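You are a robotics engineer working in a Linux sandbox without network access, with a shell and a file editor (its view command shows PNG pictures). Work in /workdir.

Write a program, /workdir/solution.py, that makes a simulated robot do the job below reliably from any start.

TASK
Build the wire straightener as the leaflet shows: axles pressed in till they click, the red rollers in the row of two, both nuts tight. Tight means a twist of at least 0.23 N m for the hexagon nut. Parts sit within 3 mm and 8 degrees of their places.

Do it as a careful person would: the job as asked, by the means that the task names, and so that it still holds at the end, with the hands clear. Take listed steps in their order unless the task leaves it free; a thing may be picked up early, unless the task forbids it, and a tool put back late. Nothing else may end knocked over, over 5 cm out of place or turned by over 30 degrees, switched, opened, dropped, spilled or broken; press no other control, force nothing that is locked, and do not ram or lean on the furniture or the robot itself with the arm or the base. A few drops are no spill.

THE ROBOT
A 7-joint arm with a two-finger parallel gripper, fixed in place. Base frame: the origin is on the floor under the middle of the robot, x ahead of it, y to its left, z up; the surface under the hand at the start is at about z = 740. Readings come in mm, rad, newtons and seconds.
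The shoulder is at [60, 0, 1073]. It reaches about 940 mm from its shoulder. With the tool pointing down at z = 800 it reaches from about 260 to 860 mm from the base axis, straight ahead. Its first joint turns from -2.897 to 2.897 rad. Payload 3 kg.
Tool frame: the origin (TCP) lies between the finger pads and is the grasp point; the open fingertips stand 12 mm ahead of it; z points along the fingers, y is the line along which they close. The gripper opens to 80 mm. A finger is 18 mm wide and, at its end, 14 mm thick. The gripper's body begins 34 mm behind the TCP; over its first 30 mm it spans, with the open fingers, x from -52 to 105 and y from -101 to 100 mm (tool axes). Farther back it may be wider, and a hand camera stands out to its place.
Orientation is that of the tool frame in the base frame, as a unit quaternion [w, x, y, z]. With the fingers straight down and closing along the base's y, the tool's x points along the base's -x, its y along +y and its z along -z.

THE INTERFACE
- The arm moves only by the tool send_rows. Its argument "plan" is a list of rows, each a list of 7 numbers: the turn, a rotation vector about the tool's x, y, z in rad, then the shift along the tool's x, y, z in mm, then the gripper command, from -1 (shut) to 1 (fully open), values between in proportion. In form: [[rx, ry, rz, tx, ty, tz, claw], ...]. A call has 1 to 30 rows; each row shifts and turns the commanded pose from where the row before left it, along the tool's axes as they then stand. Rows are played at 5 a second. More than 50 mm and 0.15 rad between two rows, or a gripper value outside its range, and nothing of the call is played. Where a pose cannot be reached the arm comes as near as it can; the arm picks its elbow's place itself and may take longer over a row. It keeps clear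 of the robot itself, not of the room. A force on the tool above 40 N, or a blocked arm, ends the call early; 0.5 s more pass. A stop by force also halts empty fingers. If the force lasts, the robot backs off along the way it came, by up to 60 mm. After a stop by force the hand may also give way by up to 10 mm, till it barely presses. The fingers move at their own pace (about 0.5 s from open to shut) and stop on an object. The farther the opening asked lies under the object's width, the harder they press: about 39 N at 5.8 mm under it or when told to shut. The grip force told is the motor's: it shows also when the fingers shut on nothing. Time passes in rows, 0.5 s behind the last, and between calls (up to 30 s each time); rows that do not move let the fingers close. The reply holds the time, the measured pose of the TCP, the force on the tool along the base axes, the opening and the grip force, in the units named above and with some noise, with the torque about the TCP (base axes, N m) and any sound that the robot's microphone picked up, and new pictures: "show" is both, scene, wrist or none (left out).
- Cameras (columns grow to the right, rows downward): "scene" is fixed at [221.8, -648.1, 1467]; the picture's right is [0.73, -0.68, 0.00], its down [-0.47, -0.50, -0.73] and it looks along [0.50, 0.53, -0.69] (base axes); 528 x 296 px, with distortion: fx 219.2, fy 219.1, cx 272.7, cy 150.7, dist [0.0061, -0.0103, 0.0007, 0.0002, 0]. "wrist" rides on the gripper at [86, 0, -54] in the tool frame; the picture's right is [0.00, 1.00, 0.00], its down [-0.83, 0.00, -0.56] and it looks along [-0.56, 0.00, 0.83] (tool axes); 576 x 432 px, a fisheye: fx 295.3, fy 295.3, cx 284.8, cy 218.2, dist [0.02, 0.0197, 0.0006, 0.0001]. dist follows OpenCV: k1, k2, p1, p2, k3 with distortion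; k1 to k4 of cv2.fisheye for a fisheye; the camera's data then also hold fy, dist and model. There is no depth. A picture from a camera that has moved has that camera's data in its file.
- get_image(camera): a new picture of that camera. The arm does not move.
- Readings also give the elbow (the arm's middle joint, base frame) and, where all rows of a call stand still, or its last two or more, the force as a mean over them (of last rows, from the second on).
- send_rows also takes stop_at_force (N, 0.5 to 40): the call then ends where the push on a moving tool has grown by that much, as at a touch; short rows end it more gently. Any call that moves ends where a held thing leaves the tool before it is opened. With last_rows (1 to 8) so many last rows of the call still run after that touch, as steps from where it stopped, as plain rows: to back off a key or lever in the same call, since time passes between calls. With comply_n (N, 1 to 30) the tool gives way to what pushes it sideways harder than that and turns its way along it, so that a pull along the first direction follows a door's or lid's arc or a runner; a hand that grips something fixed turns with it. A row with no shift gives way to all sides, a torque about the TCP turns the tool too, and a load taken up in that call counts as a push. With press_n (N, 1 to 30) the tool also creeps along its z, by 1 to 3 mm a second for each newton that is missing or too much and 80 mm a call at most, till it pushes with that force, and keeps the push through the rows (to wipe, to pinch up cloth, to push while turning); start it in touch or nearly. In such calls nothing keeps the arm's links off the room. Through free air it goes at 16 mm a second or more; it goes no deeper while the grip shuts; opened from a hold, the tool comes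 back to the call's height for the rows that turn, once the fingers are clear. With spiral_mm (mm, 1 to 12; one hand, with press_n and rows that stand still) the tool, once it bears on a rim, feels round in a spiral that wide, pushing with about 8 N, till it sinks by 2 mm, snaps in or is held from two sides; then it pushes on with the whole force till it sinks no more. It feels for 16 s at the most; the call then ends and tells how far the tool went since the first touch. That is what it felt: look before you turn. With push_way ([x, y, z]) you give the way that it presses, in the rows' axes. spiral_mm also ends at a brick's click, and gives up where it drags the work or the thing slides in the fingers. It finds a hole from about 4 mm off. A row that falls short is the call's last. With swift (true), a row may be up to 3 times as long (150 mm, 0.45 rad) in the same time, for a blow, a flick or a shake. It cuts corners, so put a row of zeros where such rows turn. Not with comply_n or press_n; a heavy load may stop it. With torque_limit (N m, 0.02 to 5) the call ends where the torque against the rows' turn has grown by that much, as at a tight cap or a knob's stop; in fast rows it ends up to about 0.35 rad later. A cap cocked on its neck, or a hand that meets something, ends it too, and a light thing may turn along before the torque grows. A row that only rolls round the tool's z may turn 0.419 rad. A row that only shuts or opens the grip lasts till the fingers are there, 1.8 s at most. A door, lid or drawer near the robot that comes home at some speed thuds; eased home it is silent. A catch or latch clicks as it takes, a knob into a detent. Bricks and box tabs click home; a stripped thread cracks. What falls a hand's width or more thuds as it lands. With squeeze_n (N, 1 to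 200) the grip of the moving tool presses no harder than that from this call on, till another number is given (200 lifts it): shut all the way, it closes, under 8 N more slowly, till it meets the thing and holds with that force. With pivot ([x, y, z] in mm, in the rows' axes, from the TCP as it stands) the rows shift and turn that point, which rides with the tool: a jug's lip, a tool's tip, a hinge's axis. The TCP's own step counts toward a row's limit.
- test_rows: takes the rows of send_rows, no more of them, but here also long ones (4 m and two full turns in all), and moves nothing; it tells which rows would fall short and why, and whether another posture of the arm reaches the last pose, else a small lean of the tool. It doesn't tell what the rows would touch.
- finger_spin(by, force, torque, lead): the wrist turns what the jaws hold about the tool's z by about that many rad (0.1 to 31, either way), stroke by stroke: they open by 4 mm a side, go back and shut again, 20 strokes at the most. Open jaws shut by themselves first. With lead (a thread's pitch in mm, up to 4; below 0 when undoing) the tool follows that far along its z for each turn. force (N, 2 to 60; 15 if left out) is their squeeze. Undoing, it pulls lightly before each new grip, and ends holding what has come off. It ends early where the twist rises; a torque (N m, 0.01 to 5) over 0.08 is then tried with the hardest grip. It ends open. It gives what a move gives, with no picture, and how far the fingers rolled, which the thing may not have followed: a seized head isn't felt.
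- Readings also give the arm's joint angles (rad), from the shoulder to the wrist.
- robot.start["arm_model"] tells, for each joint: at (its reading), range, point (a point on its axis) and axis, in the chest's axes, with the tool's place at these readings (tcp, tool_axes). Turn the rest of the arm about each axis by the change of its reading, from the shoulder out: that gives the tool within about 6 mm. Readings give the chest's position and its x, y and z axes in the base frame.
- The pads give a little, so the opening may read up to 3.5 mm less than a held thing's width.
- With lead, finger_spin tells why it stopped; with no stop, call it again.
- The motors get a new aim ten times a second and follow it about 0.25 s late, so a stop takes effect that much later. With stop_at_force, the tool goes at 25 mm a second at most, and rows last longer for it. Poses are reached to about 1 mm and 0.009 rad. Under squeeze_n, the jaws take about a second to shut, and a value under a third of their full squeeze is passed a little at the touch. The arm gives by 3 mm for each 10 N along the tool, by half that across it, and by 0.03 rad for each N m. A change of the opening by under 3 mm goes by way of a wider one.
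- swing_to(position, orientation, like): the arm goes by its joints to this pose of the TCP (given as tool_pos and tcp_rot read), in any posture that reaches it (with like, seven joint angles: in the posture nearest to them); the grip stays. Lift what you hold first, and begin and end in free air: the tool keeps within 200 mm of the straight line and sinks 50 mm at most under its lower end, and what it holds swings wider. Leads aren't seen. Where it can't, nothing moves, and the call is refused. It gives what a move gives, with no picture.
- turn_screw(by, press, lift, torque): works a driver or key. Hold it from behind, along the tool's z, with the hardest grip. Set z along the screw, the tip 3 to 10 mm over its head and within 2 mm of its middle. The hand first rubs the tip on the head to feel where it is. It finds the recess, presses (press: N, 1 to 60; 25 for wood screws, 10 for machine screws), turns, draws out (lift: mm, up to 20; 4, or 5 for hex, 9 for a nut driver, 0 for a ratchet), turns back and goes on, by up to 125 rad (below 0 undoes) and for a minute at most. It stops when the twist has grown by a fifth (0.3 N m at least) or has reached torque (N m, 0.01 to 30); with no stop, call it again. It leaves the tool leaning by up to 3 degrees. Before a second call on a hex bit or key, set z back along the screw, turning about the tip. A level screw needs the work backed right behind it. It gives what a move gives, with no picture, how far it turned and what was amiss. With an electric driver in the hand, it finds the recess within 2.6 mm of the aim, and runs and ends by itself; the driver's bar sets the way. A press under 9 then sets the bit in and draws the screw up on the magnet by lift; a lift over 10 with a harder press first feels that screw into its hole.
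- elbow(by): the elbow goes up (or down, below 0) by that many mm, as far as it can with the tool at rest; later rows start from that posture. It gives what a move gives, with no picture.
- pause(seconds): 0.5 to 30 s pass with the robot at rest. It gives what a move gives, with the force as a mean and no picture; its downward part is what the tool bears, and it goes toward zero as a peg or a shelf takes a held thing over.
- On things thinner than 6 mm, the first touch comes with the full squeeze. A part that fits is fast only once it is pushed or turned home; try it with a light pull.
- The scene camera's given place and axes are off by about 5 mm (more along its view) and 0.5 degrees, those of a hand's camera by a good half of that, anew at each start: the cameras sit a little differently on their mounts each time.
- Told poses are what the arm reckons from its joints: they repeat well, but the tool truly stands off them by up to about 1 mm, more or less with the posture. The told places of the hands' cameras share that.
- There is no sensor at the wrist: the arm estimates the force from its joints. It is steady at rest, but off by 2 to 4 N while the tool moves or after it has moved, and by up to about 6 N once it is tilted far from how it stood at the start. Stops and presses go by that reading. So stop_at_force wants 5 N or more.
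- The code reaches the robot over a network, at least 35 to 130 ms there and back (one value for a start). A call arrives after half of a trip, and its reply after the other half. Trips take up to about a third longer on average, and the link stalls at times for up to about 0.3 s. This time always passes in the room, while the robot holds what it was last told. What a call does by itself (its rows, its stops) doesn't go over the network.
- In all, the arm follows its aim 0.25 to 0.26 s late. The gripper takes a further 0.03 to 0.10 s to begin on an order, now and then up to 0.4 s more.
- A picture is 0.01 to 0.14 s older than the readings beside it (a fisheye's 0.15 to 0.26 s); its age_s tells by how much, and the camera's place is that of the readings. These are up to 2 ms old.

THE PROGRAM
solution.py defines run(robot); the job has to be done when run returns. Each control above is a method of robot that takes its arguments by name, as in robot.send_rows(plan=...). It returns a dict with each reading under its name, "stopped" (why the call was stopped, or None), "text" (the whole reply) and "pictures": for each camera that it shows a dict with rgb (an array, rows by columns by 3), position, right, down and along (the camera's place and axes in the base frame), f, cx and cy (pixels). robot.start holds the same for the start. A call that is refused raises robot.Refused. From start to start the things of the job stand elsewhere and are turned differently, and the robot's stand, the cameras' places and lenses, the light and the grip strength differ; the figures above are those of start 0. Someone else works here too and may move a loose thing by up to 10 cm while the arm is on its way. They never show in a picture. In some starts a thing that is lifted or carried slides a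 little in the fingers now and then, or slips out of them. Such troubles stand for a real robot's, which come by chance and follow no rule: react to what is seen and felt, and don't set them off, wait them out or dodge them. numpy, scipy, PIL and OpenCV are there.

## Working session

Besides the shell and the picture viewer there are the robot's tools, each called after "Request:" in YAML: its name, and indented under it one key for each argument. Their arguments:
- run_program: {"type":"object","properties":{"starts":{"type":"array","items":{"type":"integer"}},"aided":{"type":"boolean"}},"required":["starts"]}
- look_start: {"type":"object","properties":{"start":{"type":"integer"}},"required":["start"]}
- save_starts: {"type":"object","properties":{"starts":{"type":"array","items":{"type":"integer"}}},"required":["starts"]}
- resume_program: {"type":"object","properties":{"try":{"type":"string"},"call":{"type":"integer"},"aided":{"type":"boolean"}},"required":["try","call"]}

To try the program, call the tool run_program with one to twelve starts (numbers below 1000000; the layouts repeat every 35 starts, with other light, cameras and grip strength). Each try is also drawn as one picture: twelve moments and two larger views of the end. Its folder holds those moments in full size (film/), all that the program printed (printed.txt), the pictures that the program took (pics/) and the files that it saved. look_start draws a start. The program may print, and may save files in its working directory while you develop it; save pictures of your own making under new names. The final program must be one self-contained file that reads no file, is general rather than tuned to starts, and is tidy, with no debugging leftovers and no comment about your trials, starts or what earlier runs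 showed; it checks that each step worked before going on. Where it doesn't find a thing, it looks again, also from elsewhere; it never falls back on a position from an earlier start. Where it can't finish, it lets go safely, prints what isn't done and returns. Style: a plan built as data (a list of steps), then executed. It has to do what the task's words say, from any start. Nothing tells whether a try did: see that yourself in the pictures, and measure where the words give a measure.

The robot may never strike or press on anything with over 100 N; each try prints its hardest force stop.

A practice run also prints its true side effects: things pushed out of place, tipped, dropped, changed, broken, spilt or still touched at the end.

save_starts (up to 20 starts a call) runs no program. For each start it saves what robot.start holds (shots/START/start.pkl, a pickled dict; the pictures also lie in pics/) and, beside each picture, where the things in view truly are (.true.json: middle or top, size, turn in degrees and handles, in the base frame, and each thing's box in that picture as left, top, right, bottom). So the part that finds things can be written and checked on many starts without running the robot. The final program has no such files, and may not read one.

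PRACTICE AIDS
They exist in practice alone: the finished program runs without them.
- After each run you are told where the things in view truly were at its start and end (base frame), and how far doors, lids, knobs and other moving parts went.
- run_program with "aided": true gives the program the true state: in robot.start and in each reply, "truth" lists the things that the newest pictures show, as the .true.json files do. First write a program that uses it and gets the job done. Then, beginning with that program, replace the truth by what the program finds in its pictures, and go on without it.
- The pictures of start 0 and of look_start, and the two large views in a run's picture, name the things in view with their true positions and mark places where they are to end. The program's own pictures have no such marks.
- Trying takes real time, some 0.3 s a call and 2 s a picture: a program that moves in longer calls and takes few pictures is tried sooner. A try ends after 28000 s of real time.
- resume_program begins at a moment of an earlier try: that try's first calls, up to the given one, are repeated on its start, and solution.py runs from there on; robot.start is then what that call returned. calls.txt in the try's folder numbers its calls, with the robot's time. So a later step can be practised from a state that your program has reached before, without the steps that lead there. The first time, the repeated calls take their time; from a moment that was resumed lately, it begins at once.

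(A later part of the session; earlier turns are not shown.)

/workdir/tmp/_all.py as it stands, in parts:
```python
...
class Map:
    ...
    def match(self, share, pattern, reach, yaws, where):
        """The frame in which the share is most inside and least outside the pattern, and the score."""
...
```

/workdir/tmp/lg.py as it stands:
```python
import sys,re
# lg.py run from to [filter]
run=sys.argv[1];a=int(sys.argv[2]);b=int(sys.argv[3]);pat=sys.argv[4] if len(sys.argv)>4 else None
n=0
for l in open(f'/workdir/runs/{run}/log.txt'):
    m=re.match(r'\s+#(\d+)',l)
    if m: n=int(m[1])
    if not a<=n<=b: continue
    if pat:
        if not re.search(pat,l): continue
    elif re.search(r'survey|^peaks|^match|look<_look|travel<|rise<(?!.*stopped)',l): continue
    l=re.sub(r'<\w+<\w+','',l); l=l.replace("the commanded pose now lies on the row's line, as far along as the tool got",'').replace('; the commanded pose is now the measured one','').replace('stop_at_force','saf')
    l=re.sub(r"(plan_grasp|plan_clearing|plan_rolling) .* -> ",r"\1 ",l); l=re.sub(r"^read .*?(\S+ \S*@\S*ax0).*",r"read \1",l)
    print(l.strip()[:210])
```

```bash
cd /workdir; sed -n 970,1000p runs/035_start75/log.txt | cut -c1-230; echo ...; python3 tmp/lg.py 035_start75 835 880 | cut -c1-170
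```

```text
  #768 t1215.1 take_anew<screw_down<carry_out n1  p[600.5, -200.3, 854.8] F[1.3, -1.2, 1.7] Mz0.07 o40.3 g0.0 q3-0.5 q7+0.7 
  #769 t1217.9 roll<_r<take_anew n11  p[601.0, -200.2, 855.2] F[1.8, 0.7, 1.9] Mz0.08 o40.3 g0.1 q3+0.3 q7-3.1 
  #770 t1218.7 take_anew<screw_down<carry_out n1  p[601.1, -200.6, 855.2] F[1.6, 0.0, 1.6] Mz0.06 o40.3 g0.0 q3+0.3 q7-3.1 
  #771 t1219.6 grip<take_anew<screw_down n1  p[601.2, -200.2, 855.2] F[1.9, 0.9, 1.7] Mz0.11 o16.3 g36.0 q3+0.3 q7-3.1 
  #772 t1222.2 roll<_r<screw_down n10  p[601.6, -200.1, 854.5] F[-0.3, 0.7, 2.2] Mz0.0 o16.3 g36.4 q3-0.4 q7+0.2 
  #773 t1223.9 roll<_r<screw_down n2  p[601.5, -200.1, 854.4] F[2.3, -1.8, 1.2] Mz-0.15 o16.3 g36.3 q3-0.5 q7+0.7 
  #774 t1225.6 grip<take_anew<screw_down n1  p[601.5, -200.1, 854.7] F[1.4, -0.9, 0.7] Mz-0.06 o40.3 g0.0 q3-0.5 q7+0.7 
  #775 t1226.4 take_anew<screw_down<carry_out n1  p[601.5, -200.0, 854.8] F[1.5, -0.8, 0.5] Mz-0.05 o40.3 g0.0 q3-0.5 q7+0.7 
  #776 t1229.2 roll<_r<take_anew n11  p[601.9, -200.0, 855.0] F[1.0, -1.3, 0.8] Mz-0.15 o40.3 g0.1 q3+0.3 q7-3.1 
  #777 t1229.9 take_anew<screw_down<carry_out n1  p[602.0, -200.3, 854.5] F[1.1, -1.8, 1.2] Mz-0.12 o40.3 g0.1 q3+0.3 q7-3.1 
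  #778 t1230.9 grip<take_anew<screw_down n1  p[602.0, -200.2, 854.5] F[0.7, -1.6, 1.7] Mz-0.12 o16.3 g35.8 q3+0.3 q7-3.1 
  #779 t1233.5 roll<_r<screw_down n10  p[601.3, -199.5, 853.7] F[-0.5, 1.1, 1.1] Mz0.04 o16.3 g36.2 q3-0.4 q7+0.2 
  #780 t1234.4 roll<_r<screw_down n2  p[601.5, -199.3, 853.6] F[1.7, 2.5, 2.1] Mz0.1 o16.3 g35.3 q3-0.5 q7+0.7 
  #781 t1235.4 grip<take_anew<screw_down n1  p[601.7, -200.6, 854.8] F[1.2, -0.3, 1.3] Mz0.07 o40.3 g0.0 q3-0.5 q7+0.7 
  #782 t1236.2 take_anew<screw_down<carry_out n1  p[601.5, -200.4, 855.8] F[0.7, -1.4, 1.6] Mz0.0 o40.3 g0.1 q3-0.5 q7+0.7 
  #783 t1238.9 roll<_r<take_anew n11  p[601.9, -200.2, 855.4] F[1.5, -1.9, 1.6] Mz-0.03 o40.3 g0.0 q3+0.3 q7-3.1 
  #784 t1239.7 take_anew<screw_down<carry_out n1  p[601.9, -200.5, 855.5] F[1.9, -1.4, 2.1] Mz0.06 o40.3 g0.0 q3+0.3 q7-3.1 
  #785 t1240.7 grip<take_anew<screw_down n1  p[601.8, -200.1, 854.9] F[1.4, 0.0, 2.1] Mz0.11 o16.3 g36.7 q3+0.3 q7-3.1 
SETBACK INJECT screw
  #786 t1241.7 rise<survey<recover n3  p[599.0, -199.8, 861.3] F[4.3, -1.6, -0.8] Mz0.05 o16.0 g36.3 q3+0.3 q7-3.1 stopped in row 3: the force on the tool passed its limit at 40 N (the readings are from after the stop); the comman
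SETBACK stopped in row 3: the force on the tool passed its limit at 40 N (the readings are from after the stop); the commanded pose is now the measured one
  #787 t1242.9 rise<survey<recover n2  p[599.2, -199.2, 914.9] F[0.7, 0.4, 2.8] Mz0.06 o0.0 g25.3 q3+0.3 q7-3.1 stopped in row 2: the held thing left the tool; the commanded pose is now the measured one
SETBACK stopped in row 2: the held thing left the tool; the commanded pose is now the measured one
  #788 t1243.7 rise<survey<recover n1  p[599.3, -199.1, 919.8] F[2.3, -0.8, 0.0] Mz-0.12 o0.0 g25.0 q3+0.3 q7-3.1 
  #789 t1244.8 grip<survey<recover n1  p[599.1, -199.4, 919.7] F[1.1, -1.5, 0.2] Mz-0.07 o80.2 g0.0 q3+0.3 q7-3.1 
  #790 t1250.4 travel<survey<recover n25  p[486.4, -59.6, 1041.8] F[0.2, -1.6, 1.2] Mz-0.03 o80.2 g0.1 q3+0.2 q7-0.0 
  #791 t1251.4 travel<look<survey n2  p[486.3, -58.9, 1041.0] F[-1.5, -1.5, 0.4] Mz0.11 o80.2 g0.0 q3+0.2 q7-0.0 
  #792 t1252.2 look<look<survey n1  p[486.3, -58.9, 1041.2] F[-1.8, -1.3, 0.0] Mz0.1 o80.2 g0.0 q3+0.2 q7-0.0 
  #793 t1254.1 travel<look<survey n6  p[424.8, -243.3, 1041.8] F[-0.2, -1.9, 1.2] Mz0.06 o80.2 g0.0 q3+0.0 q7-0.0 
  #794 t1254.9 look<look<survey n1  p[424.9, -243.3, 1041.8] F[-0.1, -1.8, 1.5] Mz0.03 o80.2 g0.2 q3+0.0 q7-0.0 
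  #795 t1256.7 travel<look<survey n6  p[297.0, -390.0, 1041.0] F[-1.0, -1.7, 1.0] Mz0.03 o80.2 g0.1 q3-0.2 q7-0.1 
...
#835 t1312.5 grip n1  p[598.4, -199.9, 855.0] F[-0.9, -1.1, 0.8] Mz-0.06 o18.6 g36.1 q3+0.2 q7-2.6
#836 t1315.2 roll n10  p[598.7, -200.6, 854.4] F[1.7, -2.7, 2.6] Mz0.11 o18.6 g36.1 q3-0.4 q7+0.7
#837 t1316.1 roll n2  p[598.5, -200.5, 854.3] F[2.0, -2.9, 1.5] Mz-0.08 o18.6 g36.1 q3-0.5 q7+1.2
#838 t1317.1 grip n1  p[598.5, -199.7, 855.3] F[0.8, -0.9, 0.8] Mz0.01 o39.5 g0.0 q3-0.5 q7+1.2
#839 t1317.9 take_anew n1  p[598.4, -199.7, 855.2] F[1.0, -1.1, 0.2] Mz0.02 o39.5 g0.0 q3-0.5 q7+1.2
#840 t1320.6 roll n11  p[598.2, -199.5, 855.0] F[0.1, -1.6, 1.4] Mz-0.08 o39.5 g0.1 q3+0.2 q7-2.6
#841 t1321.4 take_anew n1  p[598.1, -199.7, 855.0] F[-0.1, -2.1, 1.6] Mz0.01 o39.5 g0.0 q3+0.2 q7-2.6
#842 t1322.3 grip n1  p[598.6, -200.2, 854.9] F[-1.4, -3.1, 1.8] Mz-0.01 o18.6 g35.7 q3+0.2 q7-2.6
#843 t1323.1 roll n1  p[598.6, -200.2, 854.8] F[1.5, -2.7, 1.3] Mz0.08 o18.6 g35.7 q3+0.2 q7-2.6
#844 t1323.9 roll n1  p[598.6, -200.2, 854.8] F[1.9, -2.0, 0.9] Mz0.08 o18.6 g35.9 q3+0.2 q7-2.5
#845 t1324.7 roll n1  p[598.6, -200.2, 854.8] F[1.2, -1.7, 0.3] Mz0.13 o18.6 g36.2 q3+0.2 q7-2.4
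#846 t1325.4 roll n1  p[598.6, -200.2, 854.8] F[1.6, -0.7, 1.7] Mz0.28 o18.6 g35.6 q3+0.2 q7-2.4
#847 t1326.2 roll n1  p[598.6, -200.2, 854.8] F[1.6, -0.6, 2.0] Mz0.02 o18.6 g36.3 q3+0.1 q7-2.3
#848 t1326.9 roll n1  p[598.6, -200.2, 854.8] F[0.1, 0.6, 2.6] Mz0.05 o18.6 g36.3 q3+0.1 q7-2.3
#849 t1327.7 roll n1  p[598.6, -200.2, 854.8] F[1.4, -0.2, 2.0] Mz-0.03 o18.6 g36.1 q3+0.1 q7-2.2
#850 t1328.5 roll n1  p[598.6, -200.2, 854.7] F[1.2, -1.0, 1.8] Mz-0.04 o18.6 g35.8 q3+0.1 q7-2.1
#851 t1329.2 roll n1  p[598.6, -200.2, 854.7] F[1.3, -0.1, 1.6] Mz-0.05 o18.6 g35.6 q3+0.1 q7-2.1
#852 t1330.0 roll n1  p[598.6, -200.2, 854.7] F[0.9, -1.4, 0.1] Mz-0.09 o18.6 g36.2 q3+0.1 q7-2.0
#853 t1330.8 roll n1  p[598.6, -200.2, 854.7] F[0.6, -0.1, 1.2] Mz-0.03 o18.6 g35.7 q3+0.1 q7-1.9
#854 t1331.5 roll n1  p[598.6, -200.2, 854.7] F[1.2, -0.5, 1.3] Mz-0.18 o18.6 g36.1 q3+0.1 q7-1.9
#855 t1332.3 roll n1  p[598.6, -200.2, 854.7] F[-0.4, -1.2, 0.6] Mz-0.03 o18.6 g35.9 q3+0.1 q7-1.8
#856 t1333.1 roll n1  p[598.6, -200.2, 854.7] F[0.4, 0.1, 1.0] Mz-0.01 o18.6 g35.9 q3+0.0 q7-1.7
#857 t1333.8 roll n1  p[598.6, -200.2, 854.6] F[0.8, -1.1, 1.6] Mz0.06 o18.6 g36.2 q3+0.0 q7-1.7
#858 t1334.8 grip n1  p[598.6, -200.2, 854.6] F[1.0, -1.4, 1.2] Mz0.04 o29.6 g0.2 q3+0.0 q7-1.7
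#859 t1337.0 tighten n8  p[598.9, -199.4, 855.2] F[3.0, 0.0, 1.0] Mz0.06 o29.6 g0.2 q3+0.2 q7-2.6
#860 t1337.9 grip n1  p[598.3, -200.0, 855.1] F[2.5, 0.7, 1.5] Mz-0.01 o18.6 g35.4 q3+0.2 q7-2.6
#861 t1339.7 press n6 {'press_n': 25} p[598.5, -200.3, 853.8] F[-6.8, 2.0, 25.2] Mz0.03 o18.6 g36.0 q3+0.2 q7-2.6
#862 t1345.5 roll n26 {'press_n': 25} p[599.4, -201.9, 853.5] F[-4.4, -2.7, 24.4] Mz0.37 o16.3 g36.2 q3+0.1 q7-2.3
#863 t1347.2 press n6 {'press_n': 2} p[599.4, -201.9, 853.6] F[4.5, -5.9, 2.9] Mz0.18 o16.3 g35.8 q3+0.1 q7-2.3
#864 t1348.6 grip n1  p[599.4, -201.9, 853.6] F[2.3, -0.8, 2.9] Mz0.14 o30.4 g0.0 q3+0.1 q7-2.3
#865 t1349.8 tighten n3  p[597.5, -197.7, 855.1] F[1.5, -1.8, 1.1] Mz-0.05 o30.4 g0.1 q3+0.2 q7-2.5
#866 t1350.8 grip n1  p[597.3, -198.7, 855.1] F[0.7, -1.6, 1.9] Mz-0.09 o16.3 g35.6 q3+0.2 q7-2.5
#867 t1352.5 press n6 {'press_n': 25} p[597.7, -199.0, 853.6] F[-8.0, 0.4, 26.3] Mz0.07 o16.3 g36.0 q3+0.2 q7-2.5
#868 t1358.3 roll n26 {'press_n': 25} p[598.1, -198.9, 853.5] F[-5.2, -1.9, 24.3] Mz0.29 o16.3 g35.8 q3+0.1 q7-2.3
#869 t1360.0 press n6 {'press_n': 2} p[598.1, -198.9, 853.5] F[3.5, -4.8, 2.0] Mz0.08 o16.3 g36.1 q3+0.1 q7-2.3
#870 t1361.4 grip n1  p[598.2, -198.7, 853.6] F[0.9, -1.1, 1.6] Mz0.01 o30.4 g0.1 q3+0.1 q7-2.3
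#871 t1362.4 tighten n2  p[597.5, -199.6, 854.5] F[1.2, -0.5, 2.0] Mz0.0 o30.4 g0.1 q3+0.2 q7-2.5
#872 t1363.4 grip n1  p[597.7, -199.4, 854.4] F[2.1, 0.3, 1.7] Mz0.01 o16.3 g36.0 q3+0.2 q7-2.5
#873 t1365.1 press n6 {'press_n': 25} p[597.8, -199.4, 853.4] F[-7.3, 2.9, 24.5] Mz0.11 o16.3 g36.0 q3+0.2 q7-2.5
#874 t1370.9 roll n26 {'press_n': 25} p[598.2, -199.5, 853.4] F[-7.1, 4.4, 26.2] Mz0.0 o16.3 g36.1 q3+0.1 q7-2.2
#875 t1372.7 press n6 {'press_n': 2} p[598.2, -199.5, 853.5] F[4.3, 0.3, 1.9] Mz0.08 o16.3 g36.2 q3+0.1 q7-2.2
#876 t1373.5 grip n1  p[598.0, -199.1, 853.6] F[0.3, 0.9, 2.1] Mz0.03 o30.4 g0.1 q3+0.1 q7-2.2 stopped in row 1: the force on the tool passed its limit at 40 N (the readi
#877 t1374.5 grip n1  p[598.0, -199.1, 853.6] F[0.0, 1.1, 1.3] Mz0.04 o40.3 g0.1 q3+0.1 q7-2.2
carry_out [ [nut [128 0]]] -> None
```

```bash
cd /workdir; grep -n -B8 -A2 "SETBACK a move was refused" runs/035_start71/log.txt | cut -c1-230; echo; grep -n -B9 "SETBACK the axle slipped" runs/035_start71/log.txt | cut -c1-210 | head -90
```

```text
554-fit_standing [[V301 V305 V303] nut@(668.0,162.8,0.0)] -> [nut@(668.1,157.8,2.1) 0.60]  cpu2.4
555-fit_standing [[V295] nut@(84.0,984.8,0.0)] -> [nut@(83.7,976.9,2.6) 0.88]  
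556-read [ [V295 V297 V299 V301 V303 V305 V307 V309 V311 V313]] -> None [top plate@(307.0,337.8,141.3) red roller@(730.0,110.8,0.0) red roller@(678.0,-13.2,0.0) silver roller@(592.0,350.8,0.0) bronze liner@(110.0,674.8,0.0) bronze
557-  #314 test would fall short: row 1, 2 (row 1: joint 1 at its end (1 is at the shoulder); short by 78.0 mm and 0.401 rad; 
558-  #315 test would fall short: row 5, 6, 7, 8 (row 5: joint 1, 7 at its end (1 is at the shoulder); short by 22.0 mm and 0.
559-  #316 test would fall short: row 1, 2, 3, 4 (row 1: joint 1 at its end (1 is at the shoulder); short by 85.0 mm and 0.332
560-plan_grasp [ [axle@(674.1,199.6,75.9)ax0.000 axle@(370.8,767.9,94.9)ax0.000]] -> [axle@(674.1,199.6,75.9)ax0.000 [62.55 Pose([681.4, 228.7, 755.8],4.47,-0.50) 30.00 Hold(axle,[-65.51, -0.0, 46.95],1.071)]]  
561-  #318 t528.8 travel<look<inspect n30  p[642.1, 319.4, 960.4] F[0.9, -0.5, 0.4] Mz-0.22 o79.8 g0.1 q3-1.6 q7-2.5 out of reach, approached as far as the arm can: row 25 (row 25: joint 1 at its end (1 is at the shoulder); short 
562:SETBACK a move was refused: row 1 steps farther than a row can; nothing moved
563-  #320 t529.6 grip<survey<recover n1  p[642.2, 319.4, 960.5] F[1.2, -0.4, -0.8] Mz-0.23 o79.8 g0.0 q3-1.6 q7-2.5 
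564-  #321 t533.2 travel<survey<recover n22  p[400.5, 431.6, 1016.3] F[1.7, -0.6, -1.2] Mz0.0 o79.8 g0.1 q3-1.6 q7-0.2 out of reach, approached as far as the arm can: row 15 (row 15: joint 1 at its end (1 is at the shoulder); shor

260-plan_grasp [ [axle@(677.4,-15.2,59.9)]] -> [axle@(677.4,-15.2,59.9) [6.70 Pose([677.4, -15.2, 822.0],-0.00,0.00) 30.00 Hold(axle,[0.0, 0.0, 82.0],-0.000)]]  
261-  #169 t274.2 grip<approach<close_on n1  p[678.3, -14.8, 912.1] F[0.9, -0.7, 1.1] Mz0.06 o30.0 g0.0 q3-0.6 q7-0.2 
262-  #170 t275.6 approach<close_on<pick n4  p[677.8, -15.4, 865.7] F[0.4, -0.2, 1.0] Mz0.17 o30.0 g0.0 q3-0.5 q7-0.3 
263-  #171 t277.9 close_on<pick<fit n5 {'stop_at_force': 9} p[677.6, -16.0, 822.0] F[0.5, 0.7, 0.6] Mz0.08 o30.0 g0.0 q3-0.5 q7-0.3 
264-  #172 t278.9 grip<close_on<pick n1  p[677.5, -16.0, 822.0] F[1.1, 1.1, 1.1] Mz0.06 o11.4 g45.2 q3-0.5 q7-0.3 
265-pick [ axle@(677.4,-15.2,59.9) [6.70 Pose([678.0, -15.1, 822.0],-0.00,0.00) 30.00 Hold(axle,[0.0, 0.0, 82.0],-0.000)]] -> True Hold(axle,[0.09, 0.0, 82.0],-0.000) 
266-  #174 t281.0 rise<travel<look n7  p[677.5, -15.1, 963.8] F[1.4, 1.2, -0.7] Mz-0.06 o11.4 g44.5 q3-0.6 q7-0.2 
267-  #175 t284.2 travel<look<line_up n29  p[631.7, 222.1, 963.4] F[1.2, 1.8, -0.8] Mz-0.01 o0.0 g34.7 q3-0.4 q7-0.2 heard: thud ; stopped in row 13: the held thing left the tool; the commanded pose is now the 
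268-  #176 t285.3 grip<release<travel n1  p[632.4, 220.0, 963.5] F[1.1, -1.5, -0.4] Mz-0.03 o80.0 g0.1 q3-0.4 q7-0.2 
269:SETBACK the axle slipped out of the fingers
--
744-  #417 t720.3 travel<approach<close_on n3  p[664.5, 347.8, 919.9] F[1.0, 0.1, -0.6] Mz0.0 o30.0 g0.0 q3-0.1 q7-2.0 
745-  #418 t722.5 approach<close_on<pick n8  p[665.4, 347.5, 781.4] F[1.3, -2.0, 0.8] Mz-0.2 o30.0 g0.0 q3-0.1 q7-2.1 
746-  #419 t724.1 close_on<pick<fit n3 {'stop_at_force': 9} p[665.2, 347.7, 755.9] F[1.6, 0.1, -0.3] Mz0.07 o30.0 g0.0 q3-0.1 q7-2.2 
747-  #420 t725.1 grip<close_on<pick n1  p[665.2, 347.7, 755.8] F[2.0, -0.1, 0.3] Mz0.08 o10.6 g44.9 q3-0.1 q7-2.2 
748-pick [ axle@(664.9,347.4,120.5)ax0.000 [105.48 Pose([667.1, 343.8, 755.8],2.09,-0.50) 30.00 Hold(axle,[-39.19, -0.0, 32.56],1.071)]] -> True Hold(axle,[-39.06, 0.0, 32.51],1.071) cpu1.3
749-  #421 t727.7 rise<park<fit n10  p[664.1, 348.3, 966.1] F[2.9, -1.8, -1.4] Mz0.03 o10.6 g45.3 q3-0.2 q7-2.0 
750-plan_parking [] -> [[-81.96, 696.75] Pose([-90.5, 691.9, 789.9],3.67,1.07)]  
751-  #423 t730.8 travel<look<park n30  p[553.2, 490.7, 965.9] F[3.1, 2.0, -1.8] Mz-0.07 o0.0 g34.7 q3-0.1 q7-1.8 heard: thud ; stopped in row 10: the held thing left the tool; the commanded pose is now the mea
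752-  #424 t732.0 grip<release<travel n1  p[555.1, 489.4, 965.6] F[0.9, 0.3, -0.4] Mz-0.09 o79.6 g0.1 q3-0.1 q7-1.8 
753:SETBACK the axle slipped out of the fingers
--
944-  #532 t966.4 grip<approach<close_on n1  p[616.4, 434.7, 898.9] F[0.2, 1.1, -0.7] Mz0.1 o30.0 g0.0 q3+0.0 q7-0.4 
945-  #533 t967.1 rise<travel<approach n1  p[617.2, 435.1, 919.2] F[0.7, -0.1, -2.3] Mz-0.01 o30.0 g0.0 q3+0.0 q7-0.4 
946-  #534 t968.1 travel<approach<close_on n2  p[608.6, 419.8, 918.9] F[2.7, -0.8, 0.3] Mz-0.2 o30.0 g0.1 q3-0.0 q7-0.3 
947-  #535 t970.3 approach<close_on<pick n8  p[609.0, 420.3, 779.5] F[0.2, -0.7, 2.3] Mz0.12 o30.0 g0.0 q3+0.0 q7-0.3 
948-  #536 t971.9 close_on<pick<fit n3 {'stop_at_force': 9} p[608.8, 420.2, 755.1] F[0.1, 0.2, 0.8] Mz0.07 o30.0 g0.0 q3+0.0 q7-0.3 
949-  #537 t972.9 grip<close_on<pick n1  p[608.7, 420.1, 755.0] F[0.9, 0.4, -0.8] Mz0.02 o11.0 g44.6 q3+0.0 q7-0.3 
950-pick [ axle@(598.0,401.9,59.8)ax0.000 [114.60 Pose([608.3, 421.1, 753.9],1.06,0.12) 30.00 Hold(axle,[70.46, 0.0, 16.78],-1.446)]] -> True Hold(axle,[66.71, 0.0, 26.32],-1.321) 
951-  #538 t975.6 rise<park<fit n10  p[609.4, 420.4, 957.4] F[0.9, 0.2, 0.6] Mz-0.05 o0.0 g34.4 q3+0.0 q7-0.3 heard: thud ; stopped in row 10: the held thing left the tool; the commanded pose is now the measure
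952-  #539 t977.0 grip<release<rise n1  p[609.9, 420.6, 957.0] F[1.0, 0.2, 1.0] Mz-0.08 o80.0 g0.1 q3+0.0 q7-0.3 
953:SETBACK the axle slipped out of the fingers
--
1640-fit_lying [[V1074 V1072] axle@(630.3,408.5,60.0)ax0.000] -> [axle@(630.8,409.5,59.6)ax0.000 0.66]  
1641-plan_grasp [ [axle@(630.8,409.5,59.6)ax0.000]] -> [axle@(630.8,409.5,59.6)ax0.000 [107.27 Pose([641.9, 428.5, 752.8],1.04,0.00) 30.00 Hold(axle,[72.0, 0.0, 6.8],-1.571)]]  
1642-  #1076 t2038.4 grip<approach<close_on n1  p[640.8, 428.2, 900.0] F[1.2, 0.2, -1.6] Mz-0.15 o30.0 g0.1 q3+0.2 q7-0.3 
1643-  #1077 t2040.4 approach<close_on<pick n7  p[642.3, 429.2, 778.4] F[0.3, -2.2, -0.4] Mz-0.03 o30.0 g0.1 q3+0.2 q7-0.3 
1644-  #1078 t2042.0 close_on<pick<fit n3 {'stop_at_force': 9} p[641.8, 428.4, 753.2] F[0.5, -0.4, 0.6] Mz0.07 o30.0 g0.0 q3+0.2 q7-0.3 
1645-  #1079 t2042.9 grip<close_on<pick n1  p[641.7, 428.3, 752.9] F[0.5, -0.4, 0.9] Mz0.06 o11.0 g45.4 q3+0.2 q7-0.3 
1646-pick [ axle@(630.8,409.5,59.6)ax0.000 [107.29 Pose([641.3, 427.6, 752.8],1.05,0.00) 30.00 Hold(axle,[72.0, -0.0, 6.8],-1.571)]] -> True Hold(axle,[71.74, 0.0, 6.9],-1.571) 
1647-  #1080 t2044.9 rise<park<fit n10  p[642.4, 428.7, 873.5] F[0.9, -0.5, -0.8] Mz-0.08 o0.0 g34.0 q3+0.2 q7-0.3 stopped in row 7: the held thing left the tool; the commanded pose is now the measured one
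1648-  #1081 t2046.1 grip<release<rise n1  p[642.0, 428.4, 871.5] F[1.2, -0.1, 0.8] Mz-0.04 o80.0 g0.0 q3+0.2 q7-0.3 
1649:SETBACK the axle slipped out of the fingers
--
2270-fit_lying [[V1564 V1562] axle@(629.6,409.4,60.1)ax0.000] -> [axle@(629.1,410.5,60.1)ax0.000 0.66]  
2271-plan_grasp [ [axle@(629.1,410.5,60.1)ax0.000]] -> [axle@(629.1,410.5,60.1)ax0.000 [107.28 Pose([640.1, 429.6, 752.8],1.05,0.00) 30.00 Hold(axle,[72.0, -0.0, 6.8],-1.571)]]  
2272-  #1566 t3024.4 grip<approach<close_on n1  p[640.6, 428.6, 900.0] F[2.8, -0.6, -0.9] Mz-0.06 o30.0 g0.1 q3+0.2 q7-0.3 
2273-  #1567 t3026.4 approach<close_on<pick n7  p[640.3, 430.1, 777.9] F[0.4, 0.1, 0.0] Mz-0.03 o30.0 g0.0 q3+0.1 q7-0.3 
2274-  #1568 t3028.0 close_on<pick<fit n3 {'stop_at_force': 9} p[640.0, 429.2, 752.3] F[1.7, 0.9, 0.9] Mz0.1 o30.0 g0.1 q3+0.1 q7-0.3 
2275-  #1569 t3029.0 grip<close_on<pick n1  p[640.0, 429.2, 752.3] F[1.7, -0.1, 0.7] Mz0.1 o11.0 g45.1 q3+0.1 q7-0.3 
2276-pick [ axle@(629.1,410.5,60.1)ax0.000 [107.29 Pose([640.6, 428.5, 752.8],1.05,0.00) 30.00 Hold(axle,[72.0, -0.0, 6.8],-1.571)]] -> True Hold(axle,[71.63, -0.0, 6.3],-1.571) 
2277-  #1570 t3031.1 rise<park<fit n10  p[640.8, 430.4, 884.1] F[0.4, -1.1, -0.7] Mz-0.14 o0.0 g34.5 q3+0.2 q7-0.3 stopped in row 8: the held thing left the tool; the commanded pose is now the measured one
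2278-  #1571 t3032.3 grip<release<rise n1  p[640.2, 429.9, 881.9] F[2.0, -0.6, 1.1] Mz-0.01 o80.0 g0.0 q3+0.2 q7-0.3 
2279:SETBACK the axle slipped out of the fingers
--
2747-fit_lying [[V1928 V1926] axle@(629.9,408.7,60.2)ax0.000] -> [axle@(629.2,410.4,60.4)ax0.000 0.65]  
2748-plan_grasp [ [axle@(629.2,410.4,60.4)ax0.000]] -> [axle@(629.2,410.4,60.4)ax0.000 [107.29 Pose([640.0, 429.5, 752.8],1.05,0.00) 30.00 Hold(axle,[72.0, -0.0, 6.8],-1.571)]]  
2749-  #1930 t3742.7 grip<approach<close_on n1  p[641.2, 428.1, 900.1] F[1.3, -0.7, -0.3] Mz-0.03 o30.0 g0.0 q3+0.0 q7-0.4 
2750-  #1931 t3744.7 approach<close_on<pick n7  p[640.6, 429.7, 779.2] F[1.3, -1.1, 0.2] Mz0.06 o30.0 g0.1 q3+0.0 q7-0.4 
2751-  #1932 t3746.3 close_on<pick<fit n3 {'stop_at_force': 9} p[640.1, 429.4, 752.7] F[2.0, 0.0, 1.2] Mz0.01 o30.0 g0.1 q3+0.0 q7-0.4 
2752-  #1933 t3747.3 grip<close_on<pick n1  p[639.6, 430.3, 752.8] F[1.0, 0.6, 1.5] Mz-0.04 o11.0 g45.2 q3+0.0 q7-0.4 
2753-pick [ axle@(629.2,410.4,60.4)ax0.000 [107.29 Pose([640.8, 427.8, 752.8],1.05,0.00) 30.00 Hold(axle,[72.0, -0.0, 6.8],-1.571)]] -> True Hold(axle,[72.48, -0.0, 6.8],-1.571) 
2754-  #1934 t3749.2 rise<park<fit n10  p[640.1, 430.2, 866.8] F[1.9, -0.4, 0.9] Mz0.05 o0.0 g34.9 q3+0.0 q7-0.4 stopped in row 7: the held thing left the tool; the commanded pose is now the measured one
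2755-  #1935 t3750.4 grip<release<rise n1  p[639.9, 430.0, 865.9] F[2.9, -1.5, -1.1] Mz-0.07 o79.6 g0.0 q3+0.0 q7-0.4 
2756:SETBACK the axle slipped out of the fingers
--
2870-fit_lying [[V2001 V1999] axle@(630.4,408.6,60.0)ax0.000] -> [axle@(630.1,409.6,59.7)ax0.000 0.66]  
2871-plan_grasp [ [axle@(630.1,409.6,59.7)ax0.000]] -> [axle@(630.1,409.6,59.7)ax0.000 [107.28 Pose([641.2, 428.6, 752.8],1.04,0.00) 30.00 Hold(axle,[72.0, -0.0, 6.8],-1.571)]]  
2872-  #2003 t3895.1 grip<approach<close_on n1  p[641.3, 427.9, 899.7] F[1.3, -0.1, 0.8] Mz0.01 o30.0 g0.0 q3-0.0 q7-0.4 
2873-  #2004 t3897.1 approach<close_on<pick n7  p[641.1, 428.1, 778.6] F[0.5, 0.4, -1.7] Mz0.03 o30.0 g0.0 q3-0.0 q7-0.4 
2874-  #2005 t3898.7 close_on<pick<fit n3 {'stop_at_force': 9} p[640.8, 428.0, 752.3] F[2.5, 0.0, 1.4] Mz0.07 o30.0 g0.0 q3-0.0 q7-0.4 
2875-  #2006 t3899.7 grip<close_on<pick n1  p[640.8, 428.0, 752.2] F[2.4, -0.6, 1.0] Mz0.1 o11.0 g45.2 q3-0.0 q7-0.4 
2876-pick [ axle@(630.1,409.6,59.7)ax0.000 [107.29 Pose([641.4, 427.7, 752.8],1.05,0.00) 30.00 Hold(axle,[72.0, -0.0, 6.8],-1.571)]] -> True Hold(axle,[71.33, -0.0, 6.2],-1.571) cpu1.1
2877-  #2007 t3902.4 rise<park<fit n10  p[640.8, 428.3, 957.5] F[0.6, 0.6, -0.2] Mz0.01 o0.0 g33.5 q3-0.0 q7-0.4 stopped in row 10: the held thing left the tool; the commanded pose is now the measured one
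2878-  #2008 t3903.8 grip<release<rise n1  p[640.8, 428.1, 956.0] F[0.5, 0.8, 0.2] Mz0.03 o80.0 g0.1 q3-0.0 q7-0.4 
2879:SETBACK the axle slipped out of the fingers
```

```bash
cd /workdir; python3 - <<'P'
import glob,re
for f in sorted(glob.glob('runs/03[2-5]_*/log.txt')):
    out=[];cur=[]
    for l in open(f):
        m=re.match(r'\s+#\d+ \S+ roll<(_r<)?tighten\S* n1 .* o([\d.]+) g',l)
        if m: cur.append(float(m[2]))
        elif cur and l.lstrip().startswith('#'):
            out.append((len(cur),min(cur),round(max(cur)-min(cur),1)));cur=[]
    print(f.split('/')[1],out)
P
```

```text
033_start85 [(15, 16.2, 2.3), (15, 16.2, 2.3)]
033_start86 [(15, 16.3, 2.3), (15, 16.5, 2.1)]
033_start87 [(15, 16.1, 2.3), (15, 16.5, 2.1)]
034_start23 [(15, 16.5, 2.1), (15, 16.2, 2.4)]
034_start24 [(15, 16.2, 2.3), (15, 16.2, 2.3)]
034_start25 [(15, 16.5, 2.4), (15, 16.8, 2.1)]
034_start26 [(15, 16.3, 2.2), (15, 15.9, 2.2)]
034_start27 [(15, 16.0, 2.4), (15, 16.0, 2.4)]
034_start28 [(15, 16.2, 2.3), (15, 16.2, 2.3)]
034_start29 []
034_start30 [(15, 16.4, 2.0), (15, 16.4, 2.2)]
034_start31 [(15, 16.6, 2.1), (15, 16.6, 2.1)]
034_start32 [(15, 16.2, 2.3), (15, 16.2, 2.3)]
034_start33 [(15, 16.4, 2.2), (15, 16.1, 2.4)]
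034_start34 [(15, 16.4, 2.1), (15, 16.4, 2.5)]
035_start70 []
035_start71 []
035_start72 [(15, 16.3, 2.1), (15, 16.3, 2.1)]
035_start73 [(15, 16.2, 2.3), (15, 16.2, 2.3)]
035_start74 [(15, 16.3, 2.2), (15, 16.3, 2.2)]
035_start75 [(15, 16.3, 2.3), (15, 18.6, 0.0)]
035_start76 [(15, 16.5, 2.0), (15, 16.2, 2.3)]
035_start77 [(15, 16.4, 2.2), (15, 16.4, 2.2)]
035_start78 [(15, 16.3, 2.4), (15, 16.0, 2.4)]
035_start79 [(5, 16.1, 1.7), (15, 16.1, 2.2), (15, 16.1, 2.2)]
035_start80 [(15, 16.3, 2.2), (15, 16.3, 2.2)]
035_start81 [(15, 16.3, 2.1), (15, 16.2, 2.2)]
```

```bash
cd /workdir; python3 tmp/lg.py 035_start71 540 1085 "SETBACK|^plan_shifting|^fit_lying|^plan_grasp \[.*-> \[|^pick|^plan_parking" | cut -c1-170 | head -70; cat src/45_hand.py | sed -n 60,177p
```

```text
fit_lying [[V555 V553 V543] axle@(594.0,396.8,57.3)ax0.000] -> [axle@(593.6,397.7,59.6)ax0.000 0.56]
fit_lying [[V555 V553 V557] axle@(664.0,490.8,137.5)ax0.000] -> [axle@(662.5,498.1,140.6)ax0.000 0.57]
plan_grasp [axle@(593.6,397.7,59.6)ax0.000 [116.25 Pose([604.7, 416.7, 754.7],1.04,0.25) 30.00 Hold(axle,[67.6, 0.0, 26.27],-1.321)]]
fit_lying [[V568 V566] axle@(593.6,397.7,59.6)ax0.000] -> [axle@(592.4,396.5,60.0)ax0.000 0.60]
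plan_grasp [axle@(592.4,396.5,60.0)ax0.000 [116.53 Pose([603.4, 415.6, 754.7],1.05,0.25) 30.00 Hold(axle,[67.6, -0.0, 26.27],-1.321)]]
pick [ axle@(592.4,396.5,60.0)ax0.000 [116.25 Pose([604.7, 416.7, 754.7],1.04,0.25) 30.00 Hold(axle,[67.6, 0.0, 26.27],-1.321)]] -> True Hold(axle,[67.89, -0.0, 26.52],-1
plan_parking [] -> [[630.04, 408.75] Pose([641.2, 428.1, 754.9],1.05,0.25)]  cpu13.9
plan_grasp [axle@(630.5,409.5,60.0)ax0.000 [107.28 Pose([641.5, 428.6, 752.8],1.05,0.00) 30.00 Hold(axle,[72.0, -0.0, 6.8],-1.571)]]
fit_lying [[V588 V586] axle@(630.5,409.5,60.0)ax0.000] -> [axle@(628.7,412.1,59.7)ax0.000 0.67]
plan_grasp [axle@(628.7,412.1,59.7)ax0.000 [107.27 Pose([639.8, 431.1, 752.8],1.04,0.00) 30.00 Hold(axle,[72.0, 0.0, 6.8],-1.571)]]
pick [ axle@(628.7,412.1,59.7)ax0.000 [107.28 Pose([641.5, 428.6, 752.8],1.05,0.00) 30.00 Hold(axle,[72.0, -0.0, 6.8],-1.571)]] -> True Hold(axle,[71.67, 0.0, 7.2],-1.571
plan_parking [] -> [[630.04, 408.75] Pose([640.9, 427.5, 753.2],1.05,-0.00)]  cpu12.9
plan_grasp [axle@(630.2,409.0,60.0)ax0.000 [107.29 Pose([641.2, 428.0, 752.8],1.05,0.00) 30.00 Hold(axle,[72.0, -0.0, 6.8],-1.571)]]
fit_lying [[V606 V604] axle@(630.2,409.0,60.0)ax0.000] -> [axle@(629.0,410.9,60.7)ax0.000 0.65]
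plan_grasp [axle@(629.0,410.9,60.7)ax0.000 [107.30 Pose([639.7, 430.1, 752.8],1.06,0.00) 30.00 Hold(axle,[72.0, -0.0, 6.8],-1.571)]]
pick [ axle@(629.0,410.9,60.7)ax0.000 [107.29 Pose([641.2, 428.0, 752.8],1.05,0.00) 30.00 Hold(axle,[72.0, -0.0, 6.8],-1.571)]] -> True Hold(axle,[71.6, -0.0, 6.2],-1.571
plan_parking [] -> [[630.04, 408.75] Pose([640.8, 427.5, 752.2],1.05,-0.00)]  cpu12.7
plan_grasp [axle@(630.3,409.2,60.1)ax0.000 [107.29 Pose([641.2, 428.2, 752.8],1.05,0.00) 30.00 Hold(axle,[72.0, 0.0, 6.8],-1.571)]]
fit_lying [[V624 V622] axle@(630.3,409.2,60.1)ax0.000] -> [axle@(628.2,411.3,60.2)ax0.000 0.65]
plan_grasp [axle@(628.2,411.3,60.2)ax0.000 [107.28 Pose([639.1, 430.4, 752.8],1.05,0.00) 30.00 Hold(axle,[72.0, 0.0, 6.8],-1.571)]]
pick [ axle@(628.2,411.3,60.2)ax0.000 [107.29 Pose([641.2, 428.2, 752.8],1.05,0.00) 30.00 Hold(axle,[72.0, 0.0, 6.8],-1.571)]] -> True Hold(axle,[71.56, 0.0, 6.6],-1.571)
plan_parking [] -> [[630.04, 408.75] Pose([640.8, 427.4, 752.6],1.05,-0.00)]  cpu13.5
plan_grasp [axle@(630.1,408.7,60.1)ax0.000 [107.29 Pose([641.1, 427.7, 752.8],1.05,0.00) 30.00 Hold(axle,[72.0, -0.0, 6.8],-1.571)]]
fit_lying [[V642 V640] axle@(630.1,408.7,60.1)ax0.000] -> [axle@(630.6,409.2,59.7)ax0.000 0.67]
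plan_grasp [axle@(630.6,409.2,59.7)ax0.000 [107.28 Pose([641.7, 428.2, 752.8],1.04,0.00) 30.00 Hold(axle,[72.0, -0.0, 6.8],-1.571)]]
pick [ axle@(630.6,409.2,59.7)ax0.000 [107.29 Pose([641.1, 427.7, 752.8],1.05,0.00) 30.00 Hold(axle,[72.0, -0.0, 6.8],-1.571)]] -> True Hold(axle,[71.62, -0.0, 6.4],-1.57
plan_parking [] -> [[630.04, 408.75] Pose([640.8, 427.5, 752.4],1.05,-0.00)]  cpu12.3
plan_grasp [axle@(630.9,408.7,60.2)ax0.000 [107.29 Pose([641.8, 427.8, 752.8],1.05,0.00) 30.00 Hold(axle,[72.0, 0.0, 6.8],-1.571)]]
fit_lying [[V660 V658] axle@(630.9,408.7,60.2)ax0.000] -> [axle@(630.3,409.8,60.8)ax0.000 0.66]
plan_grasp [axle@(630.3,409.8,60.8)ax0.000 [107.31 Pose([641.0, 429.0, 752.8],1.06,0.00) 30.00 Hold(axle,[72.0, 0.0, 6.8],-1.571)]]
pick [ axle@(630.3,409.8,60.8)ax0.000 [107.29 Pose([641.8, 427.8, 752.8],1.05,0.00) 30.00 Hold(axle,[72.0, 0.0, 6.8],-1.571)]] -> True Hold(axle,[71.19, 0.0, 6.8],-1.571)
plan_parking [] -> [[630.04, 408.75] Pose([640.6, 427.1, 752.8],1.05,-0.00)]  cpu12.3
plan_grasp [axle@(629.8,408.8,60.2)ax0.000 [107.29 Pose([640.8, 427.9, 752.8],1.05,0.00) 30.00 Hold(axle,[72.0, 0.0, 6.8],-1.571)]]
fit_lying [[V678 V676] axle@(629.8,408.8,60.2)ax0.000] -> [axle@(631.8,408.4,60.0)ax0.000 0.67]
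plan_grasp [axle@(631.8,408.4,60.0)ax0.000 [107.29 Pose([642.8, 427.4, 752.8],1.05,0.00) 30.00 Hold(axle,[72.0, 0.0, 6.8],-1.571)]]
pick [ axle@(631.8,408.4,60.0)ax0.000 [107.29 Pose([640.8, 427.9, 752.8],1.05,0.00) 30.00 Hold(axle,[72.0, 0.0, 6.8],-1.571)]] -> True Hold(axle,[72.14, 0.0, 7.1],-1.571)
plan_parking [] -> [[630.04, 408.75] Pose([641.1, 427.9, 753.1],1.05,-0.00)]  cpu12.8
plan_grasp [axle@(630.6,409.9,59.9)ax0.000 [107.28 Pose([641.6, 428.9, 752.8],1.05,0.00) 30.00 Hold(axle,[72.0, -0.0, 6.8],-1.571)]]
fit_lying [[V696 V694] axle@(630.6,409.9,59.9)ax0.000] -> [axle@(629.5,409.7,60.0)ax0.000 0.65]
plan_grasp [axle@(629.5,409.7,60.0)ax0.000 [107.28 Pose([640.5, 428.8, 752.8],1.05,0.00) 30.00 Hold(axle,[72.0, 0.0, 6.8],-1.571)]]
pick [ axle@(629.5,409.7,60.0)ax0.000 [107.28 Pose([641.6, 428.9, 752.8],1.05,0.00) 30.00 Hold(axle,[72.0, -0.0, 6.8],-1.571)]] -> True Hold(axle,[71.52, 0.0, 6.9],-1.571
plan_parking [] -> [[630.04, 408.75] Pose([640.8, 427.4, 752.9],1.05,-0.00)]  cpu12.1
plan_grasp [axle@(630.8,409.9,59.9)ax0.000 [107.28 Pose([641.8, 428.9, 752.8],1.05,0.00) 30.00 Hold(axle,[72.0, 0.0, 6.8],-1.571)]]
fit_lying [[V714 V712] axle@(630.8,409.9,59.9)ax0.000] -> [axle@(632.5,409.8,59.4)ax0.000 0.67]
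plan_grasp [axle@(632.5,409.8,59.4)ax0.000 [107.27 Pose([643.7, 428.8, 752.8],1.04,0.00) 30.00 Hold(axle,[72.0, 0.0, 6.8],-1.571)]]
pick [ axle@(632.5,409.8,59.4)ax0.000 [107.28 Pose([641.8, 428.9, 752.8],1.05,0.00) 30.00 Hold(axle,[72.0, 0.0, 6.8],-1.571)]] -> True Hold(axle,[71.88, 0.0, 6.6],-1.571)
plan_parking [] -> [[630.04, 408.75] Pose([641.0, 427.7, 752.6],1.05,-0.00)]  cpu12.6
plan_grasp [axle@(630.4,409.1,60.1)ax0.000 [107.29 Pose([641.4, 428.2, 752.8],1.05,0.00) 30.00 Hold(axle,[72.0, 0.0, 6.8],-1.571)]]
fit_lying [[V732 V730] axle@(630.4,409.1,60.1)ax0.000] -> [axle@(631.4,410.4,59.7)ax0.000 0.67]
plan_grasp [axle@(631.4,410.4,59.7)ax0.000 [107.28 Pose([642.4, 429.4, 752.8],1.04,0.00) 30.00 Hold(axle,[72.0, -0.0, 6.8],-1.571)]]
pick [ axle@(631.4,410.4,59.7)ax0.000 [107.29 Pose([641.4, 428.2, 752.8],1.05,0.00) 30.00 Hold(axle,[72.0, 0.0, 6.8],-1.571)]] -> True Hold(axle,[72.4, -0.0, 7.1],-1.571)
plan_parking [] -> [[630.04, 408.75] Pose([641.2, 428.2, 753.1],1.05,-0.00)]  cpu12.9
plan_grasp [axle@(629.6,408.5,60.0)ax0.000 [107.33 Pose([640.6, 427.6, 752.8],1.05,0.00) 30.00 Hold(axle,[72.0, -0.0, 6.8],-1.571)]]
fit_lying [[V750 V748] axle@(629.6,408.5,60.0)ax0.000] -> [axle@(629.8,409.2,59.4)ax0.000 0.65]
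plan_grasp [axle@(629.8,409.2,59.4)ax0.000 [107.47 Pose([641.0, 428.1, 752.8],1.04,0.00) 30.00 Hold(axle,[72.0, 0.0, 6.8],-1.571)]]
pick [ axle@(629.8,409.2,59.4)ax0.000 [107.33 Pose([640.6, 427.6, 752.8],1.05,0.00) 30.00 Hold(axle,[72.0, -0.0, 6.8],-1.571)]] -> True Hold(axle,[72.24, 0.0, 7.5],-1.571
plan_parking [] -> [[630.04, 408.75] Pose([641.2, 428.0, 753.5],1.05,-0.00)]  cpu13.8
plan_grasp [axle@(630.4,408.8,60.0)ax0.000 [107.29 Pose([641.4, 427.9, 752.8],1.05,0.00) 30.00 Hold(axle,[72.0, 0.0, 6.8],-1.571)]]
fit_lying [[V768 V766] axle@(630.4,408.8,60.0)ax0.000] -> [axle@(632.8,408.8,60.1)ax0.000 0.68]
plan_grasp [axle@(632.8,408.8,60.1)ax0.000 [107.29 Pose([643.7, 427.8, 752.8],1.05,0.00) 30.00 Hold(axle,[72.0, -0.0, 6.8],-1.571)]]
pick [ axle@(632.8,408.8,60.1)ax0.000 [107.29 Pose([641.4, 427.9, 752.8],1.05,0.00) 30.00 Hold(axle,[72.0, 0.0, 6.8],-1.571)]] -> True Hold(axle,[71.64, -0.0, 6.6],-1.571
plan_parking [] -> [[630.04, 408.75] Pose([640.9, 427.5, 752.6],1.05,-0.00)]  cpu12.1
plan_grasp [axle@(629.8,408.4,60.0)ax0.000 [107.33 Pose([640.8, 427.5, 752.8],1.05,0.00) 30.00 Hold(axle,[72.0, 0.0, 6.8],-1.571)]]
fit_lying [[V786 V784] axle@(629.8,408.4,60.0)ax0.000] -> [axle@(631.4,408.5,59.9)ax0.000 0.68]
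plan_grasp [axle@(631.4,408.5,59.9)ax0.000 [107.28 Pose([642.4, 427.6, 752.8],1.05,0.00) 30.00 Hold(axle,[72.0, -0.0, 6.8],-1.571)]]
pick [ axle@(631.4,408.5,59.9)ax0.000 [107.33 Pose([640.8, 427.5, 752.8],1.05,0.00) 30.00 Hold(axle,[72.0, 0.0, 6.8],-1.571)]] -> True Hold(axle,[72.14, -0.0, 7.5],-1.571
plan_parking [] -> [[630.04, 408.75] Pose([641.1, 427.9, 753.5],1.05,-0.00)]  cpu12.3
plan_grasp [axle@(630.2,408.4,60.0)ax0.000 [107.29 Pose([641.2, 427.4, 752.8],1.05,0.00) 30.00 Hold(axle,[72.0, 0.0, 6.8],-1.571)]]
fit_lying [[V804 V802] axle@(630.2,408.4,60.0)ax0.000] -> [axle@(630.9,409.0,60.5)ax0.000 0.67]
plan_grasp [axle@(630.9,409.0,60.5)ax0.000 [107.30 Pose([641.7, 428.2, 752.8],1.06,0.00) 30.00 Hold(axle,[72.0, 0.0, 6.8],-1.571)]]
    back = pose.p - 210 * pose.R[:, 2]
    reach = apart(back, SHOULDER)
    twist = pose.yaw - azimuth(back - SHOULDER)
    if not (255 < reach < 810 and -2.5 < twist < 4.0):
        return np.inf
    if wrist(pose)[:, 2].min() < TABLE + WRIST_RADIUS + 20 or wrist_bend(pose) < -0.5:
        return np.inf
    stretched = max(reach - 780 + 35 * abs(pose.lean), 0) + max(305 - reach, 0)
    return 0.6 * stretched + 1.5 * abs(twist) + 12 * max(-1.7 - twist, twist - 3.2, 0)


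def ranked(options, cloud, least=2.5):
    """The handiest options that keep clear of the points, the best first."""
    options = [option._replace(cost=option.cost + strain(option.pose)) for option in options]
    options = sorted((option for option in options if np.isfinite(option.cost)), key=lambda option: option.cost)
    gaps = ((option, clearance(option.pose, option.opening, cloud)) for option in options)
    clear = (option._replace(cost=option.cost + 120 / min(gap, 18)) for option, gap in gaps if gap > least)
    return sorted(islice(clear, 40), key=lambda option: option.cost)


def yaws_round(place, offset=0.0, period=np.pi / 12):
    """The tool's yaws, a period apart, over the wrist's whole range at that place."""
    first = azimuth(place) - 3.0
    return np.arange(first + (offset - first) % period, first + 7.5, period)


class Hold:
    """A part in the fingers, in the tool's frame."""

    def __init__(self, part, p, R):
        self.kind = part.kind
        self.part = Part(part.kind, (part.foot - p) @ R, R.T @ part.R)
        lengthwise = self.kind is PLATE and abs(self.part.R[1, 0]) > 0.7
        self.width = HANDLE_SIZE[0] if lengthwise else 2.0 * self.kind.radius
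        self.slant = float(np.arctan2(self.part.axis[0], -self.part.axis[2]))

    def at(self, p, R):
        """The part as it is with the tool at that place."""
        return Part(self.kind, p + R @ self.part.foot, R @ self.part.R)

    def pose(self, foot, yaw):
        """The tool's pose that stands the part upright on that point."""
        pose = Pose(foot, yaw, self.slant)
        return pose.shifted(-pose.R @ self.part.foot)

    def yaw_for(self, yaw):
        """The tool's yaw that gives the part this one."""
        pose = self.pose(np.zeros(3), 0.0)
        return yaw - self.at(pose.p, pose.R).place.yaw

    def resting(self, spot, yaw):
        """The tool's pose that sets the part on the bench: upright if it can, else on its side or its head."""
        quarters = 0 if self.stands else 1 if abs(self.slant) < 2.7 else 2
        lean = self.slant - np.sign(self.slant) * quarters * (np.pi / 2 + self.kind.flange / self.kind.height)
        pose = Pose(np.zeros(3), yaw, lean)
        part = self.at(pose.p, pose.R)
        return pose.shifted(at_height(spot - part.middle[:2], TABLE - min(part.floor, lowest(pose))))

    @property
    def straight(self):
        return abs(self.slant) < (0.15 if self.kind in ROUND else 0.08)

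    @property
    def stands(self):
        return abs(self.slant) < 1.1 and lowest(self.pose(np.zeros(3), 0.0)) > -0.5

    @property
    def overlap(self):
        """The length over which the pads bear on a round part."""
        x, _, z = self.part.world(np.arange(1, self.kind.height - 1)[:, None] * UP).T
        return np.count_nonzero((np.abs(x) < 9) & (z > -9) & (z < 12))


def grasps(part):
    """The options for taking a part; those cost more after which it has to be taken anew.

    A nut or a fallen part may be taken a little askew, as it turns to the closing fingers.
    """
    kind, place, floor = part.kind, part.place, part.floor
    askew = (0, 0.25, -0.25) if kind is NUT or not part.upright else [0]
    if part.inverted:
        period = np.pi / 12
        ways = product([part], [place.yaw], [(kind.height - kind.grip, 0)], (-0.85, -1.0))
    elif part.upright:
        period = {PLATE: np.pi / 2, SPANNER: np.pi, NUT: np.pi / 3}.get(kind, np.pi / 12)
        depths = [(kind.grip, 0), (4, 12)] if kind in ROUND else [(kind.grip, 0)]
        ways = product([part], [place.yaw], depths, [0.0] if kind in FLAT else LEANS)
    else:
        period = 2 * np.pi
        shares = [(0.28, 0), (0.2, 4), (0.1, 15), (0.5, 0)] + [(0.72, 10)] * (kind.flange > 0)
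        ways = product([part] if kind.flange else [part, part.reversed()], [place.yaw, place.yaw + np.pi],
                       [(share * kind.height, cost) for share, cost in shares], np.arange(-0.5, 1.06, 0.125))
    for held, yaw, (depth, cost), lean in ways:
        pose = Pose(held.foot + held.axis * (kind.height - depth), yaw, lean)
        pose = pose.shifted(max(floor + (1.6 if kind is NUT else 0.8) - lowest(pose), 0) * UP)
        hold = Hold(held, pose.p, pose.R)
        if kind in ROUND and (hold.overlap < 9 or clearance(pose, hold.width + 18, held.points) < 2):
            continue
        if part.upright:
            cost += 100 * abs(lean) + 20 * (not hold.straight)
        else:
            cost += 30 * abs(lean) + 100 * (not hold.stands) + 80 * (held is not part)
        for square in yaws_round(place, yaw, period):
            hold = Hold(held, pose.p, pose._replace(yaw=square).R) if kind in FLAT else hold
            for turn in askew:
                yield Option(cost + 80 * abs(turn), pose._replace(yaw=square + turn), hold.width + 18, hold)
            if kind in ROUND:
                yield Option(cost + 25, pose._replace(yaw=square), hold.width + 8, hold)


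def touches(part, way):
    """The options for setting the shut fingertips on top of a fallen part, to roll or drag it that way."""
    for share, behind, lean in product((0.5, 0.3, 0.7, 0.1, 0.9), (5, 0), LEANS[::2]):
        top = part.foot + part.axis * share * part.kind.height + part.kind.radius * UP - behind * way
        for yaw in yaws_round(top, azimuth(way), np.pi / 6):
            pose = Pose(top, yaw, lean)
            tip = pose.R @ [-9 * np.sign(round(lean, 3)), 0, 12]
            yield Option(60 * abs(lean) + 20 * abs(share - 0.5) - behind, pose.shifted(-tip), 0)
```

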